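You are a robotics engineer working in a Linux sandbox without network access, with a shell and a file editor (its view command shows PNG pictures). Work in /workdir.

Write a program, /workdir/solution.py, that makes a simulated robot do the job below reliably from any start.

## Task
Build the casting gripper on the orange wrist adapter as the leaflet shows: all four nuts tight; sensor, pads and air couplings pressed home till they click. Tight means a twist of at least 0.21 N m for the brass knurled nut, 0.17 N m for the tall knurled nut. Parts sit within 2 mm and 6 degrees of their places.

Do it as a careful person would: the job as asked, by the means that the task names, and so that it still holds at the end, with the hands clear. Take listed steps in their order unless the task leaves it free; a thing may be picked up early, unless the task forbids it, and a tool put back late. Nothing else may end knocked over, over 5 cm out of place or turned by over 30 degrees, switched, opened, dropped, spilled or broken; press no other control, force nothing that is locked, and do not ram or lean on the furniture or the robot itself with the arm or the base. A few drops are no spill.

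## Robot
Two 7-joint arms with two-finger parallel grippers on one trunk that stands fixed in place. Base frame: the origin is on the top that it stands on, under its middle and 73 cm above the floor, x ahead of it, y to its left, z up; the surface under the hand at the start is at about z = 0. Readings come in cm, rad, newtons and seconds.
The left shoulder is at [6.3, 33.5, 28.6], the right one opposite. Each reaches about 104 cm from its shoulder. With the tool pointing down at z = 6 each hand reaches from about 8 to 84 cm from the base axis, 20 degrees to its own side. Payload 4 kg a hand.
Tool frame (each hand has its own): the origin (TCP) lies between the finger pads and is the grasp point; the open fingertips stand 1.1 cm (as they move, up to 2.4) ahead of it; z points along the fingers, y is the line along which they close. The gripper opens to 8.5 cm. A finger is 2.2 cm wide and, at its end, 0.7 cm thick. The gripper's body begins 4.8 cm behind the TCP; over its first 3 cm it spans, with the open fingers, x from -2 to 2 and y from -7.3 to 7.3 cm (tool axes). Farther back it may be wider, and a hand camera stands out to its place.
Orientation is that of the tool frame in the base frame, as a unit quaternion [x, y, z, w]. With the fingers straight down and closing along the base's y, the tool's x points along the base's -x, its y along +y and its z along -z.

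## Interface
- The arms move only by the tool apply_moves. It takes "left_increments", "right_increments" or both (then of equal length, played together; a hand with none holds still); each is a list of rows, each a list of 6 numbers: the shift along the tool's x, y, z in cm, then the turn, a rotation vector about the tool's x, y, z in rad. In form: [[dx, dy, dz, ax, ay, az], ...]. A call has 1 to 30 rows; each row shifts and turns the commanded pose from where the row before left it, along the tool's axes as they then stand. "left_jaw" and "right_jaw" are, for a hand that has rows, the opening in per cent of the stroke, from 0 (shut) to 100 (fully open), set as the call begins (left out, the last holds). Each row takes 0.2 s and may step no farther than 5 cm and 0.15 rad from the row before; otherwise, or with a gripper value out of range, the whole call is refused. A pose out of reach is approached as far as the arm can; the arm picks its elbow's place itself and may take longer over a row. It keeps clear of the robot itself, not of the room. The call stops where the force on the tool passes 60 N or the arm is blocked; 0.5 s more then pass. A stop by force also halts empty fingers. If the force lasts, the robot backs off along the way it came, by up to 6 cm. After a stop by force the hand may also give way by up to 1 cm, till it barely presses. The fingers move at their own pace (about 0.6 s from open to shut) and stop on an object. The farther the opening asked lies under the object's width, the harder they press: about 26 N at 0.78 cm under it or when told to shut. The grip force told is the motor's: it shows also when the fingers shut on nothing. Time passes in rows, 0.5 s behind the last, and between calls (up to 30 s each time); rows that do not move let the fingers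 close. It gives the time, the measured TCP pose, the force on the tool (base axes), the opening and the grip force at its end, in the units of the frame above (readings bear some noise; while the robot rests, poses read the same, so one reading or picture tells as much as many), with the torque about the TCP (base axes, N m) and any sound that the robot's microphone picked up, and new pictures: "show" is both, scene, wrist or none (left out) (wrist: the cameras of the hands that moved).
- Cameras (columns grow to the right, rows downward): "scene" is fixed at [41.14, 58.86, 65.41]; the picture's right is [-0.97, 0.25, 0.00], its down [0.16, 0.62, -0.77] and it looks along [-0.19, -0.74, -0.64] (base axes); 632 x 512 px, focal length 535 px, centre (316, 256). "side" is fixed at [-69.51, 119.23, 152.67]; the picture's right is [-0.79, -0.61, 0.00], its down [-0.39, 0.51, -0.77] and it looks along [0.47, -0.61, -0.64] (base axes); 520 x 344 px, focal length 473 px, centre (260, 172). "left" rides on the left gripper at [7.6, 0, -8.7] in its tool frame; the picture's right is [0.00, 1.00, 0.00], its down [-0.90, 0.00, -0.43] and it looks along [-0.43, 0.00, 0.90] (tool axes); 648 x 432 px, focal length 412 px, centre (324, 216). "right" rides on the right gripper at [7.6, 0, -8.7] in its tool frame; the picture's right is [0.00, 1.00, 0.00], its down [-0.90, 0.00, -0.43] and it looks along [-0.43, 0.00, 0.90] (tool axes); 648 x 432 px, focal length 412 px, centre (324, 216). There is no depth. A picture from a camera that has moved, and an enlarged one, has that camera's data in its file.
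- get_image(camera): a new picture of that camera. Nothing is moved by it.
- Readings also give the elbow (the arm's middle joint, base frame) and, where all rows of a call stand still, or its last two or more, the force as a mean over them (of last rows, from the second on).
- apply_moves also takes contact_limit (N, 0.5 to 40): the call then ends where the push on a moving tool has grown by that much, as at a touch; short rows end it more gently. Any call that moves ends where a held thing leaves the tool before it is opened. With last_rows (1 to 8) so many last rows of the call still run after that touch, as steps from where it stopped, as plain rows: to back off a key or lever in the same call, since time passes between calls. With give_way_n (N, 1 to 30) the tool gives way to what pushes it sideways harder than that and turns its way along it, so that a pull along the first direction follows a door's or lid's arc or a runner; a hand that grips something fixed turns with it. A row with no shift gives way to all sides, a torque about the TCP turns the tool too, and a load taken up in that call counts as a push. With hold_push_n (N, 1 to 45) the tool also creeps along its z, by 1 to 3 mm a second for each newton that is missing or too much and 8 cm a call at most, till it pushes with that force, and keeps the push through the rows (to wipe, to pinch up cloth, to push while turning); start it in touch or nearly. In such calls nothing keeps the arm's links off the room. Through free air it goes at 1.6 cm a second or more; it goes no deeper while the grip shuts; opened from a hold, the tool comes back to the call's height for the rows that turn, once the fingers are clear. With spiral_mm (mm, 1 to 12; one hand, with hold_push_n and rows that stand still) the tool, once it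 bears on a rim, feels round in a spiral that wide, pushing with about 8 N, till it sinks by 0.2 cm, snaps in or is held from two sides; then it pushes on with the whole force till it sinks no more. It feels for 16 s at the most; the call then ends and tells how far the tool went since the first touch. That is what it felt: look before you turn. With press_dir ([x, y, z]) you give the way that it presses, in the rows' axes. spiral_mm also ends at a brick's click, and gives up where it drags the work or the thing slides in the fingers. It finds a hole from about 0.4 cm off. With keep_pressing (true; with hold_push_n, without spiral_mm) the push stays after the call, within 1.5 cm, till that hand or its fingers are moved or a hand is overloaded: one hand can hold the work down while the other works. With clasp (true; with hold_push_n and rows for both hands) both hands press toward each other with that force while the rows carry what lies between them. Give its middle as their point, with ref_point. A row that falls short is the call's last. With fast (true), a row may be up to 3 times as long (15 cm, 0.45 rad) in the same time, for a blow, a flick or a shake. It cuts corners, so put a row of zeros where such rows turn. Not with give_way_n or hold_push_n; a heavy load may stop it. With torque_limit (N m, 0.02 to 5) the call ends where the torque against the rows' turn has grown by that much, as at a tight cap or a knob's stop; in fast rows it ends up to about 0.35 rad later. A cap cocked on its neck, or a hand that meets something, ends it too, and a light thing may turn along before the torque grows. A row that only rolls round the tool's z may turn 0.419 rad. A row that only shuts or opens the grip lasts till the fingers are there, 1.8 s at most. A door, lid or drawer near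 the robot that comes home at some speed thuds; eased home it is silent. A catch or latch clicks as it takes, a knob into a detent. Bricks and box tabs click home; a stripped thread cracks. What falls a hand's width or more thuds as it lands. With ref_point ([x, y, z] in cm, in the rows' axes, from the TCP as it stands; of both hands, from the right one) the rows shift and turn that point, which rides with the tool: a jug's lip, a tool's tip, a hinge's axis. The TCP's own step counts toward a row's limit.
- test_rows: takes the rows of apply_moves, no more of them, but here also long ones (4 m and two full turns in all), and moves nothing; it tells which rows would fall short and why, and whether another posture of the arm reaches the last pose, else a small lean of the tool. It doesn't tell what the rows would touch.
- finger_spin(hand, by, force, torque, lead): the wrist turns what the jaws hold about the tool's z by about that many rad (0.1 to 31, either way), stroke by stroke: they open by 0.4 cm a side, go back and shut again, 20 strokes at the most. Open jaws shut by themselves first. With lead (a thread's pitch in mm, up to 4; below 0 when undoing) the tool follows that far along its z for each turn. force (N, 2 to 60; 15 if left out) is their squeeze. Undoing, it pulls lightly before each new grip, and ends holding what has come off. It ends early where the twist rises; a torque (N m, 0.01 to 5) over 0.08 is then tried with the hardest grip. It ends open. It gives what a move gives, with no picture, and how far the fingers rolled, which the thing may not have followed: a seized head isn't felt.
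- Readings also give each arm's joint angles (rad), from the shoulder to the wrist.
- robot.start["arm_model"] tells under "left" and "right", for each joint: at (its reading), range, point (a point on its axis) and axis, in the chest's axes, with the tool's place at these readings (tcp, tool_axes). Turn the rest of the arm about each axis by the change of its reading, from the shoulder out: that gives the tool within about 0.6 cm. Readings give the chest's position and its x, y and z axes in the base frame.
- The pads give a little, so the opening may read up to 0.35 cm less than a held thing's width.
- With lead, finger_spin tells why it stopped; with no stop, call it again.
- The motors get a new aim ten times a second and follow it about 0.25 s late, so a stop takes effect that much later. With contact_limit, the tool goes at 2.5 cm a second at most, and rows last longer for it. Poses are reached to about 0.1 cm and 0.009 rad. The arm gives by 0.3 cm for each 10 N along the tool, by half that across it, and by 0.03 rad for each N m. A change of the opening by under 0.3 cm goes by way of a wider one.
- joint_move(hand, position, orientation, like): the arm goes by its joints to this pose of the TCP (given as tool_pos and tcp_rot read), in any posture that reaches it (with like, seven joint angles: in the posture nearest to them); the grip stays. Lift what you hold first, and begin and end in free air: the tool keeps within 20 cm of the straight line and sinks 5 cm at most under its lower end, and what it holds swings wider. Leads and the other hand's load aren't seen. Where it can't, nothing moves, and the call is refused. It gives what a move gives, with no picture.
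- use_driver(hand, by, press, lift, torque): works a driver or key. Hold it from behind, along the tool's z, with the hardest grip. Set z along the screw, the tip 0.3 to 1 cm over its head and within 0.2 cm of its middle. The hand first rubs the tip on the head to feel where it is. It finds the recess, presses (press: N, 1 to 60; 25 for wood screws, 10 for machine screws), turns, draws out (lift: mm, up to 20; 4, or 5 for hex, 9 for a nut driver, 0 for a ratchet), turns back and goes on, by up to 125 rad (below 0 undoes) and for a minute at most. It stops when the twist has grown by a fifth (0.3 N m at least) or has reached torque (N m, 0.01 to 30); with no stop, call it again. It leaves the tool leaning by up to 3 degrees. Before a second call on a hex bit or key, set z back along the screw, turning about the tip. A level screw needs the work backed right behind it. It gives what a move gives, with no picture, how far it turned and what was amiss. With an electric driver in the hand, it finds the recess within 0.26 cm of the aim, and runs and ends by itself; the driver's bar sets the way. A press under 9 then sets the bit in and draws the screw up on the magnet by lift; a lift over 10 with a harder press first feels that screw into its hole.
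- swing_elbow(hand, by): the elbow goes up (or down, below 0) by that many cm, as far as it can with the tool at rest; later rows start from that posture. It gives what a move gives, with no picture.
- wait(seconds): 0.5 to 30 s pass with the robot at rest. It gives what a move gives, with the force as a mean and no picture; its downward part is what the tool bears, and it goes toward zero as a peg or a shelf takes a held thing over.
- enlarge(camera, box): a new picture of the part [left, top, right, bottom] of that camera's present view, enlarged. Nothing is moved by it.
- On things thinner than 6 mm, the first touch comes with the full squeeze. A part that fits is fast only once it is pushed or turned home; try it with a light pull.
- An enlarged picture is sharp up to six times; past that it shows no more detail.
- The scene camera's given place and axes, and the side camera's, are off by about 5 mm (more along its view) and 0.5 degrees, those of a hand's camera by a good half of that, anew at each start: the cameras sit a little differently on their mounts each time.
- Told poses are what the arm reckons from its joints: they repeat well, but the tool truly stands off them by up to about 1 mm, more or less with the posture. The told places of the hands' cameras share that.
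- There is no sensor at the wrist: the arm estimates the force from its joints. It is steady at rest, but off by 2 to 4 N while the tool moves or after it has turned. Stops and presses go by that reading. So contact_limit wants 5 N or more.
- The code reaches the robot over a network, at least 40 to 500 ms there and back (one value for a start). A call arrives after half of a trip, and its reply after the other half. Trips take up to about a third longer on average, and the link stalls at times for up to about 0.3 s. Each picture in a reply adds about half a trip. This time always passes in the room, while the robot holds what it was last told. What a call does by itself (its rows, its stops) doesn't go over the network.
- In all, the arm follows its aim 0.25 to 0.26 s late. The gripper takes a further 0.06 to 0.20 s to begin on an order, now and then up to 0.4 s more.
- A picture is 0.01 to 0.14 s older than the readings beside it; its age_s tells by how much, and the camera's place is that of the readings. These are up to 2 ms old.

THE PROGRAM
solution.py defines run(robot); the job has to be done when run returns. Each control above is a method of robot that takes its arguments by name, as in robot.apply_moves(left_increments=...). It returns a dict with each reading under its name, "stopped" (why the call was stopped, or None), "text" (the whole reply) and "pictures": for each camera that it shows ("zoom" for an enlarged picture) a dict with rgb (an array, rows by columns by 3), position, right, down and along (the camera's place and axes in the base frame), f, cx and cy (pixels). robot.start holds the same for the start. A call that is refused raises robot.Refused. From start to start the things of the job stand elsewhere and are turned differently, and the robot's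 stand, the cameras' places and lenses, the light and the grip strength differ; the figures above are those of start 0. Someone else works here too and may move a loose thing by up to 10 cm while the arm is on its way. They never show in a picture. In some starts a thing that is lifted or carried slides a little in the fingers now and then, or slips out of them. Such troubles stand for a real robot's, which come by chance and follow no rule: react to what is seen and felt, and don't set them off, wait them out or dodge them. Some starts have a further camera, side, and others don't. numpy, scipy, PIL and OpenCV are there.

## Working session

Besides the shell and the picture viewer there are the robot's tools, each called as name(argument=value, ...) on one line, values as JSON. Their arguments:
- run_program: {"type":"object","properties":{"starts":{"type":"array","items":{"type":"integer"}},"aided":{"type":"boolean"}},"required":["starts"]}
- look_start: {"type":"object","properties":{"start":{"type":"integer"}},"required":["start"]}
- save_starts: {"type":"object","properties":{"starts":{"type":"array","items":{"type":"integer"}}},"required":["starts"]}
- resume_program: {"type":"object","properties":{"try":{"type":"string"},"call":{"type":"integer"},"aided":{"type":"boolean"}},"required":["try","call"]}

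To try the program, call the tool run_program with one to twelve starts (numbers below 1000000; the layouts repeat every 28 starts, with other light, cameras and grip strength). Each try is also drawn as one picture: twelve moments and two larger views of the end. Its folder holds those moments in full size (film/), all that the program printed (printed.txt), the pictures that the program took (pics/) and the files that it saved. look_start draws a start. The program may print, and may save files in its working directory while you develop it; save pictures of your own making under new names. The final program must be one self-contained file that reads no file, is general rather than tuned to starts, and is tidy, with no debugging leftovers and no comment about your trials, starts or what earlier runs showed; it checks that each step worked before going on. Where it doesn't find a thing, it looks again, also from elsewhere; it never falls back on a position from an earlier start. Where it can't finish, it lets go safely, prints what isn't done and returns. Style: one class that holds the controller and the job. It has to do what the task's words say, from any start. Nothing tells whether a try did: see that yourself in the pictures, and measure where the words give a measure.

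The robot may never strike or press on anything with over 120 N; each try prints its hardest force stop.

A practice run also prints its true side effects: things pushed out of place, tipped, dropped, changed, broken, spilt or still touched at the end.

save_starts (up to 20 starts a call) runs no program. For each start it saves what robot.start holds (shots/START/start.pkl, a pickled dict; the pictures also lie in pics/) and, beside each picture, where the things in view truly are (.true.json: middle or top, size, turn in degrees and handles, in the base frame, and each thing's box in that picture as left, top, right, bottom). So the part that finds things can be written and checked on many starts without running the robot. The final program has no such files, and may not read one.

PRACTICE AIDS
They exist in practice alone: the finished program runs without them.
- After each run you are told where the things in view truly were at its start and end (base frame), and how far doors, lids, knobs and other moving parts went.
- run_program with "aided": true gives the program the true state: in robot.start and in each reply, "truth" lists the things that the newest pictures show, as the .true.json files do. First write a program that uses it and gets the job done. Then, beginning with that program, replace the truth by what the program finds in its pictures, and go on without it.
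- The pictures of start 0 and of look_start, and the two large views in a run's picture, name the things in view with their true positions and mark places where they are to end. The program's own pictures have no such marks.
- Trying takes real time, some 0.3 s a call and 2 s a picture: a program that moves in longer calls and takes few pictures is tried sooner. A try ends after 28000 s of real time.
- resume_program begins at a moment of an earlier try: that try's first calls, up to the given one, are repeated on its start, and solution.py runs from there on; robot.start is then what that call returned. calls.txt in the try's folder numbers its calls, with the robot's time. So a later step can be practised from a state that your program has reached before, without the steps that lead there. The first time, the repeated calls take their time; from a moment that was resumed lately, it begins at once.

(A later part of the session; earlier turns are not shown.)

View /workdir/pics/bodies.png

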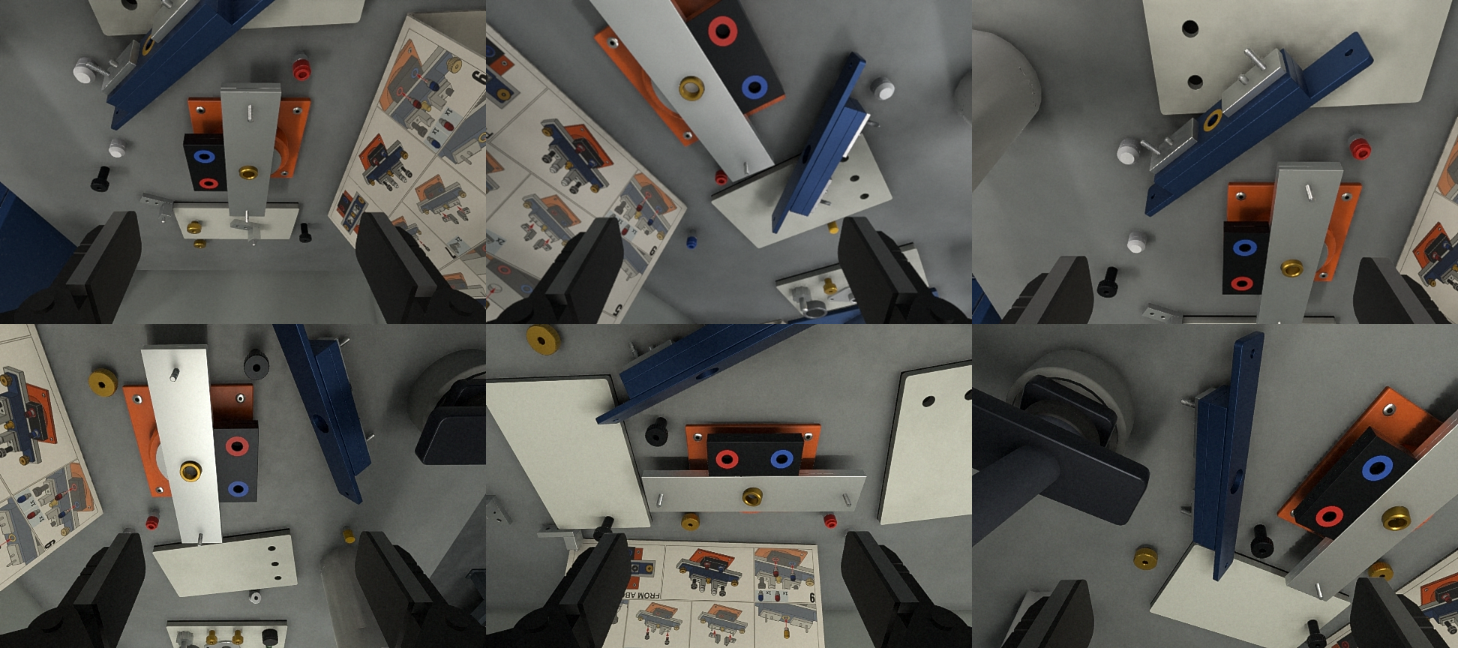

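```bash
cd /workdir; ls dev runs; wc -l dev/p*.py
```

```text
dev:
_all.py
base.py
build.sh
c1.py
data.py
devlib.py
e1.py
e5.py
ed.py
explore.py
fake.py
furn.pkl
id.pkl
id_old.pkl
kin.py
lg.sh
m1.pkl
m1.py
m2.pkl
m2.py
m3.py
m4.py
mk.sh
p0_head.py
p1_shapes.py
p2_parts.py
p3_vision.py
p4_space.py
p5_find.py
p5b_identify.py
p5c_grasp.py
p6_motion.py
p7_survey.py
p8_plan.py
p9_job.py
rl.py
sheet.py
t1.py
t_body.py
t_cal.py
t_drift.py
t_dry.py
t_hold.py
t_hold2.py
t_id.py
t_plan.py
t_seat.py
t_top.py
v_id.py
w1.py
x_ring.py

runs:
003_start0
004_start0
005_start0
006_start0
006_start1
006_start10
006_start11
006_start2
006_start3
006_start4
006_start5
006_start6
006_start7
006_start8
006_start9
007_start0
008_start12
008_start40
008_start68
008_start96
009_start114
009_start143
009_start56
009_start85
010_start60
010_start61
010_start62
010_start63
010_start64
010_start65
010_start66
010_start67
010_start68
010_start69
010_start70
010_start71
011_start72
011_start73
011_start74
011_start75
011_start76
011_start77
011_start78
011_start79
011_start80
011_start81
011_start82
011_start83
012_start11
012_start12
012_start21
012_start26
013_start11
013_start12
013_start21
013_start26
014_start28
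014_start39
014_start49
014_start54
015_start28
015_start30
015_start43
015_start44
016_start28
016_start30
016_start43
016_start44
017_start103
017_start107
017_start108
017_start109
017_start113
017_start87
017_start88
017_start98
018_start0
019_start109
019_start113
019_start132
019_start87
   193 dev/p0_head.py
   158 dev/p1_shapes.py
    82 dev/p2_parts.py
   175 dev/p3_vision.py
   132 dev/p4_space.py
   153 dev/p5_find.py
   198 dev/p5b_identify.py
   132 dev/p5c_grasp.py
   274 dev/p6_motion.py
   166 dev/p7_survey.py
   159 dev/p8_plan.py
   369 dev/p9_job.py
  2191 total
```

```bash
cd /workdir; cat dev/p9_job.py
```

```text
    # ------------------------------------------------------------ taking a part and putting it down

    def settle(self, hand, goal, near, true, opening=None):
        """Brings the tool within near cm and true rad of a goal, aiming past it by what the arm falls short."""
        aim = goal
        for _ in range(4):
            if self.move(hand, aim, opening, step=0.5, contact_limit=15):
                raise RuntimeError(f"the {hand} hand met something over the gripper")
            distance, twist = apart(self.tool(hand), goal)
            if distance < near and twist < true:
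                break
            aim = goal @ inverse(self.tool(hand)) @ aim

    def take(self, plan):
        """Looks at a part from close by, grips it and lifts it out from among the other things."""
        hand, part, grip, things = plan.hand, plan.part, plan.grip, self.things(without=plan.part)
        self.travel(hand, standoff(part.frame @ grip.tool), grip.opening)
        self.confirm(part, self.look(hand, middle_of(part), part.shape.radius + 3))
        if not any(self.takes(hand, part, [grip], things)):
            raise RuntimeError(f"the {part.kind} needs another grip")
        goal = part.frame @ grip.tool
        self.move(hand, standoff(goal))
        self.move(hand, goal, contact_limit=9)
        if apart(self.tool(hand), goal)[0] > 0.45:
            raise RuntimeError(f"the {hand} hand met something on its way to the {part.kind}")
        self.play(hand, [self.aim(hand)], 0)
        if not -0.45 < self.width(hand) - grip.width < 0.3:
            self.play(hand, [self.aim(hand)], grip.opening)
            self.lose(part)
            raise RuntimeError(f"the {hand} hand did not get hold of the {part.kind}")
        miss = inverse(goal) @ self.tool(hand)
        part.in_hand = inverse(grip.tool @ pose(miss[:3, 3] * [1, 0, 1], turn(turn_vector(miss[:3, :3]) * EY)))
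        part.grip, self.held[hand] = grip, part
        self.loose = [t for t in self.loose if t is not part]
        if self.play(hand, through([self.aim(hand)] + way_out(part, grip, things), step=1.0), contact_limit=20):
            raise RuntimeError(f"the {part.kind} caught on something")

    def measure_hold(self, hand, view):
        """Learns from a view how the part sits in the fingers; tells whether it has slid."""
        part = self.held[hand]
        before = view.tool @ part.in_hand
        frame, shown = held_pose(part.shape, before, view)
        if shown < 0.33:
            raise RuntimeError(f"the {part.kind} does not sit in the fingers as it should")
        part.in_hand = inverse(view.tool) @ frame
        distance, twist = apart(before, frame)
        return distance > 0.6 or twist > 0.12

    def height(self, hand, place):
        """How high the held part is over a place."""
        return (self.tool(hand) @ self.held[hand].in_hand)[2, 3] - place[2, 3]

    def lower(self, hand, by, step, force):
        """Lowers the hand in short steps, till it pushes with a force at the most."""
        return self.move(hand, shifted(self.aim(hand), -by * EZ), step=step, contact_limit=force)

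    def release(self, hand, opening):
        self.held[hand] = None
        self.play(hand, [self.aim(hand)], opening)

    def withdraw(self, hand):
        self.move(hand, standoff(self.aim(hand)), step=2.5)

    def put_down(self, hand, place, measure=True):
        """Leaves the held part on the table, in about this pose; one that has swung far in the fingers must be looked for."""
        part = self.held[hand]
        planned = place @ inverse(part.in_hand)
        self.travel(hand, shifted(planned, STANDOFF * EZ))
        if measure:
            self.measure_hold(hand, self.look(hand))
        goal = place @ inverse(part.in_hand)
        swung = apart(goal, planned)[1] > 0.3 or self.room_at(hand, [shifted(goal, 1.5 * EZ)], part.grip.width, self.things())[0][0] < 0
        if swung:
            goal, part.in_hand = planned, inverse(planned) @ place
        self.move(hand, raised(shifted(goal, 0.8 * EZ), goal[2, 3] + 0.4 - lowest(hands_at([goal], part.grip.width))[0]),
                  step=0.5, contact_limit=12)
        for _ in range(2):
            if self.height(hand, place) > 0.25:
                self.lower(hand, self.height(hand, place) + 0.35, 0.12, 5)
        part.frame, part.views = place, []
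        part.frame = list(variants(part, []))[-1].frame if 0.02 < tilt_of(part) < 0.4 else place
        self.release(hand, part.grip.width + 1.4)
        self.loose.append(part)
        if swung:
            self.lose(part)
        self.withdraw(hand)

    def put_aside(self, hand):
        """Leaves the held part in a free place, standing as well as the grip allows."""
        part, grip = self.held[hand], self.held[hand].grip
        rest = getattr(grip, "rest", pose())
        grip = Record(tool=inverse(part.in_hand), opening=grip.width + 1.4, rest=rest)
        place = next(self.free_places(hand, part, grip, self.things()), None)
        if place is None:
            raise RuntimeError(f"there is no place for the {part.kind}")
        self.put_down(hand, place, measure=False)

    def drag(self, plan):
        """Bears lightly on a part with the shut fingertips and drags it; where it ends is left to be seen."""
        hand, part = plan.hand, plan.part
        tools = [shifted(frame, -0.4 * EZ) @ plan.grip.tool for frame in (part.frame, plan.place)]
        self.travel(hand, standoff(tools[0]), 0)
        self.lose(part)
        if not self.move(hand, backed(tools[0], 1.5), contact_limit=9):
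            self.play(hand, through([self.aim(hand)] + tools, step=0.3), contact_limit=22)
        self.withdraw(hand)

    def shift_part(self, plan):
        if plan.grip.width:
            self.take(plan)
            self.put_down(plan.hand, plan.place)
        else:
            self.drag(plan)

    # ------------------------------------------------------------ fitting a part

    def seen_motion(self, view, step, screens):
        """The motion from where the step's seat is thought to be to where a view shows it."""
        motion = best_motion(self.fitted, [view], (0.5, 0.4, 0.3, 0.2, 0.15, 0.1, 0.07), (0.15, 0.15, 0.05, 0.002, 0.002, 0.005), screens)
        if step.host is None:
            return motion
        host = self.steps[step.host].part
        others = [thing(t.shape, motion @ t.frame) for t in self.fitted if t is not host]
        return best_motion([thing(host.shape, motion @ host.frame)], [view], (0.12, 0.08, 0.06),
                           (0.05, 0.05, 0.02, 0.002, 0.002, 0.01), screens + others) @ motion

    def feel_for_seat(self, hand):
        """Bears lightly on the held part and leads it round in a spiral; tells whether it sank, is caught or slides freely."""
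        middle, passed = shifted(self.aim(hand), -0.3 * EZ), [self.tool(hand)[:3, 3]]
        for k in range(22):
            self.move(hand, shifted(middle, (0.1 + 0.025 * k) * heading(k * np.pi / 3)), step=0.15)
            passed.append(self.tool(hand)[:3, 3])
            if passed[-1][2] < passed[0][2] - 0.2:
                self.move(hand, pose([*passed[-1][:2], middle[2, 3]], middle[:3, :3]))
                return "sank"
        self.move(hand, shifted(middle, 0.3 * EZ))
        return "caught" if np.ptp(passed, axis=0)[:2].max() < 0.62 else "free"

    def enter(self, hand, kind, seat):
        """Lowers the held part into its seat, as far as it goes without force; tells whether it got there."""
        goal = shifted(seat, (kind.rim + 0.4) * EZ) @ inverse(self.held[hand].in_hand)
        self.settle(hand, goal, 0.07, 0.004 if self.held[hand].kind == "body" else 0.012)
        for attempt, force in enumerate((6, 12, 12, 12, 16)):
            felt = attempt > 1 and self.feel_for_seat(hand)
            if felt == "free":
                return False
            self.lower(hand, self.height(hand, seat) - kind.entered + 0.35, 0.2, 22 if felt == "caught" else force)
            height = self.height(hand, seat)
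            if felt == "caught" or height < kind.entered + 0.3:
                return height < kind.rim - 0.15
        return False

    def insert(self, hand, step):
        """Brings the held part over its seat, aims by a view of both and enters it; returns the seat as seen."""
        part, kind = self.held[hand], KINDS[step.kind]
        for _ in range(5):
            (cost,), (seat,) = self.seat_choices(hand, step, [shifted(inverse(part.in_hand), 0.3 * EZ)], self.things())
            if cost == np.inf:
                break
            self.travel(hand, shifted(seat, (kind.rim + HOVER) * EZ) @ inverse(part.in_hand))
            view = self.look(hand)
            if self.measure_hold(hand, view):
                continue
            seat = self.seen_motion(view, step, [thing(part.shape, view.tool @ part.in_hand)]) @ seat
            if self.enter(hand, kind, seat):
                return seat
            self.move(hand, raised(self.aim(hand), view.tool[2, 3]), step=0.5)
        raise RuntimeError(f"the {step.kind} does not go into its seat")

    def press_home(self, hand, step, seat):
        """Presses a part in with the shut fingertips, till it clicks."""
        kind = KINDS[step.kind]
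        top = carry(seat, SHAPES[step.kind].high[2] * EZ)
        over = pose(top + (fingertip(0) + kind.entered + 0.7) * EZ, axes_from(-EZ, self.aim(hand)[:3, 0]))
        for force in (28, 38):
            if "snap" not in self.sounds:
                self.move(hand, raised(self.aim(hand), over[2, 3]), step=1.5)
                self.settle(hand, over, 0.1, 0.02, opening=0)
                self.lower(hand, 3, 0.2, force)
        return "snap" in self.sounds

    def roll_room(self, hand, axis, opening):
        """The rolls about its axis that the tool can take from this pose, in steps, in the way that tightens."""
        arm, ends = self.arms[hand], []
        for sign in (-1, 1):
            tools = np.array([axis @ pose(axes=turn(sign * ROLL_STEP * k * EZ)) for k in range(1, 27)])
            joints = follow(arm, self.joints(hand), tools)[0][1:]
            free = (joint_room(arm, joints) > 0.12) & (sag(arm, joints) < 2.5 * MOST_SAG)
            free &= self.clearance(hand, tools, joints, opening, self.things()) > 0.05
            other = self.arm_balls(OTHER[hand], self.joints(OTHER[hand]))[0]
            free &= gap_to_balls(self.arm_balls(hand, joints), other) > 2 * SELF_GAP
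            ends.append(sign * np.argmin(np.append(free, False)))
        return max(ends[0], ends[1] - 26), ends[1]

    def nut_grip(self, hand, step, seat):
        """The pose of the tool on the knurl of a nut, upright and turned as it is now."""
        kind = KINDS[step.kind]
        return pose(seat[:3, 3] + (kind.tip + 0.15 + fingertip(kind.width)) * EZ, axes_from(-EZ, self.aim(hand)[:3, 0]))

    def run_down(self, hand, step, seat):
        """Turns a nut that stands on its stud most of the way down, in long strokes with a light grip."""
        kind, axis = KINDS[step.kind], self.nut_grip(hand, step, seat)
        loose, light = kind.width + 0.7, kind.width - 0.55
        self.move(hand, axis, step=1.0)
        first, last = self.roll_room(hand, axis, loose)
        rolled = [axis @ pose(axes=turn(ROLL_STEP * k * EZ)) for k in range(first, last + 1)]
        at, left, stops = -first, FREE_RUN, 0
        while left > 0 and stops < 3 and len(rolled) > 6:
            stroke = rolled[at:][:int(left / ROLL_STEP) + 2]
            stops += bool(self.play(hand, stroke[:1] * 2 + [shifted(tool, -0.1 * EZ) for tool in stroke], light, torque_limit=0.65))
            if self.width(hand) < light + 0.1:
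                raise RuntimeError(f"the {step.kind} does not stand on its stud")
            end = min(range(at, at + len(stroke)), key=lambda k: (apart(rolled[k], self.tool(hand))[1]))
            left -= ROLL_STEP * (end - at)
            at = 0 if left > 0 else min(end, len(rolled) // 2)
            self.play(hand, [self.aim(hand)] * 2 + rolled[at:end + 1][::-1], loose)

    def tighten(self, hand, step, seat):
        """Turns a nut till its twist has risen well past what counts as tight; tells whether it has."""
        kind = KINDS[step.kind]
        for margin in (1.7, 1.7, 1.4, 1.25):
            self.move(hand, self.nut_grip(hand, step, seat), kind.width + 0.7, step=1.0)
            stopped = self.call("finger_spin", hand=hand, by=16, force=15, torque=margin * kind.twist, lead=10 * THREAD_PITCH)["stopped"]
            self.aims[hand], self.openings[hand] = self.told(hand), self.width(hand)
            if "twist" in str(stopped) or "nothing" in str(stopped):
                return "twist" in stopped
        return False

    def seen_in_seat(self, hand, step, seat):
        """The seat itself if views show a step's part in it; else the pose near it in which they show the part, or None."""
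        shape, kind, views = SHAPES[step.kind], KINDS[step.kind], []
        for view in self.seat_views(hand, thing(shape, seat)):
            view.camera = inverse(self.seen_motion(view, step, [thing(shape, seat)])) @ view.camera
            views.append(view)
            frames = [fit(shape, shifted(seat, up * EZ), views, (0.2, 0.15, 0.1, 0.08, 0.06), (0.08, 0.08, 0.1, 0.01, 0.01, 0.02), self.fitted)
                      for up in (0, 0.3, 0.6, kind.rim)]
            scores = [agreement(shape, frame, views, 0.07, self.fitted) for frame in frames]
            best = np.argmax(np.dot(scores, (1, -0.3)))
            distance, twist = apart(frames[best], seat)
            shown = np.divide(*scores[best]) > 0.33 - 0.05 * len(views)
            if shown and distance < 0.22 and twist < 0.08:
                return seat
        return frames[best] if shown else None

    def seat_views(self, hand, part):
        """Views of a part on the gripper: from where the hand is, then from low down on further sides."""
        views = [self.look(hand)]
        yield views[0]
        for _ in range(2):
            view = self.close_view(middle_of(part), part.shape.radius + 3, views, slope=0.5)
            if view:
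                views.append(view)
                yield view

    def make_fast(self, hand, step, seat):
        """Tightens a part or presses it home, if it needs that, and backs off; tells whether the twist rose or it clicked."""
        kind = KINDS[step.kind]
        fast = self.tighten(hand, step, seat) if kind.twist else kind.clicks and self.press_home(hand, step, seat)
        self.withdraw(hand)
        return fast

    def fit_part(self, hand, step):
        """Seats the held part, makes it fast and checks by eye that it is in its place."""
        part, kind, self.sounds = self.held[hand], KINDS[step.kind], ""
        seat = part.frame = self.insert(hand, step)
        try:
            if kind.clicks:
                self.lower(hand, 1.6, 0.2, 22)
            seat = pose([*(self.tool(hand) @ part.in_hand)[:2, 3], seat[2, 3]], seat[:3, :3])
            true_seat = min(self.seat(step) @ symmetries(step.kind), key=lambda frame: apart(frame, seat)[1])
            self.release(hand, kind.width + 0.8)
            if kind.twist:
                self.run_down(hand, step, seat)
            fast, over = self.make_fast(hand, step, seat), self.aim(hand)
            self.loose.append(part)
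            seen = self.seen_in_seat(hand, step, true_seat)
            if (kind.twist or kind.clicks) and seen is not None and seen is not true_seat:
                self.travel(hand, over, kind.width + 0.8)
                fast = self.make_fast(hand, step, seat)
                seen = self.seen_in_seat(hand, step, true_seat)
        except RuntimeError:
            self.lose(part)
            raise
        if fast or (seen is true_seat and not kind.twist):
            self.loose = [t for t in self.loose if t is not part]
            step.part, part.frame = part, true_seat
            self.fitted.append(part)
            return
        if seen is None:
            self.lose(part)
        else:
            part.frame, part.views = seen, []
        raise RuntimeError(f"the {step.kind} is not fast in its place")

    # ------------------------------------------------------------ the job

    def recover(self):
        """Backs both hands out of whatever they are near, and sets down what they hold."""
        for hand in HANDS:
            if gap_to_things(hands_at([self.tool(hand)], self.width(hand)), self.surroundings())[0] < 0.5:
                self.move(hand, shifted(self.aim(hand), STANDOFF * EZ) if self.held[hand] else standoff(self.aim(hand)), step=1.5)
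            if self.held[hand]:
                self.put_aside(hand)

    def persist(self, piece_of_work, *arguments):
        """Repeats a piece of work till it tells that it is done, recovering from what goes wrong."""
        troubles, self.dead_ends = [], {hand: [] for hand in HANDS}
        for _ in range(ROUNDS):
            try:
                if troubles:
                    self.recover()
                if piece_of_work(*arguments):
                    return
            except RuntimeError as trouble:
                troubles.append(str(trouble))
                print(f"Setback: {trouble}.")
                if troubles.count(str(trouble)) > 2 and "slipped" not in str(trouble):
                    break
        raise RuntimeError("the setbacks do not end")

    def clear_adapter(self):
        """Moves one of the parts that the growing gripper would hem in; tells whether none is left."""
        self.find_lost()
        plan = next(filter(None, map(self.early_plan, self.loose)), None)
        if plan:
            self.shift_part(plan)
        return not plan

    def advance(self, step):
        """Does the next thing toward a step; tells whether the step is done."""
        self.find_lost()
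        if not any(part.kind == step.kind for part in self.loose):
            self.search(step.kind)
        if not any(part.kind == step.kind for part in self.loose):
            raise RuntimeError(f"the {step.kind} is nowhere to be seen")
        plan = self.plan_for(step)
        if plan.place is not None:
            self.shift_part(plan)
            return False
        self.take(plan)
        self.fit_part(plan.hand, step)
        return True

    def stand_clear(self):
        """Leaves both hands empty and well away from the gripper."""
        self.recover()
        for hand in HANDS * bool(self.adapter):
            self.make_way(hand, np.array([[*middle_of(self.adapter), 15]]))
        return True

    def build(self):
        try:
            self.survey()
            self.persist(self.clear_adapter)
            for step in self.steps:
                self.persist(self.advance, step)
        except RuntimeError as trouble:
            print(f"Giving up: {trouble}.")
        try:
            self.persist(self.stand_clear)
        except RuntimeError:
            print("The hands could not be taken clear.")
        undone = [step.kind for step in self.steps if not step.part]
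        print("Not fitted: " + ", ".join(undone) + "." if undone else "The gripper is built.")


def run(robot):
    CastingGripperJob(robot).build()
```

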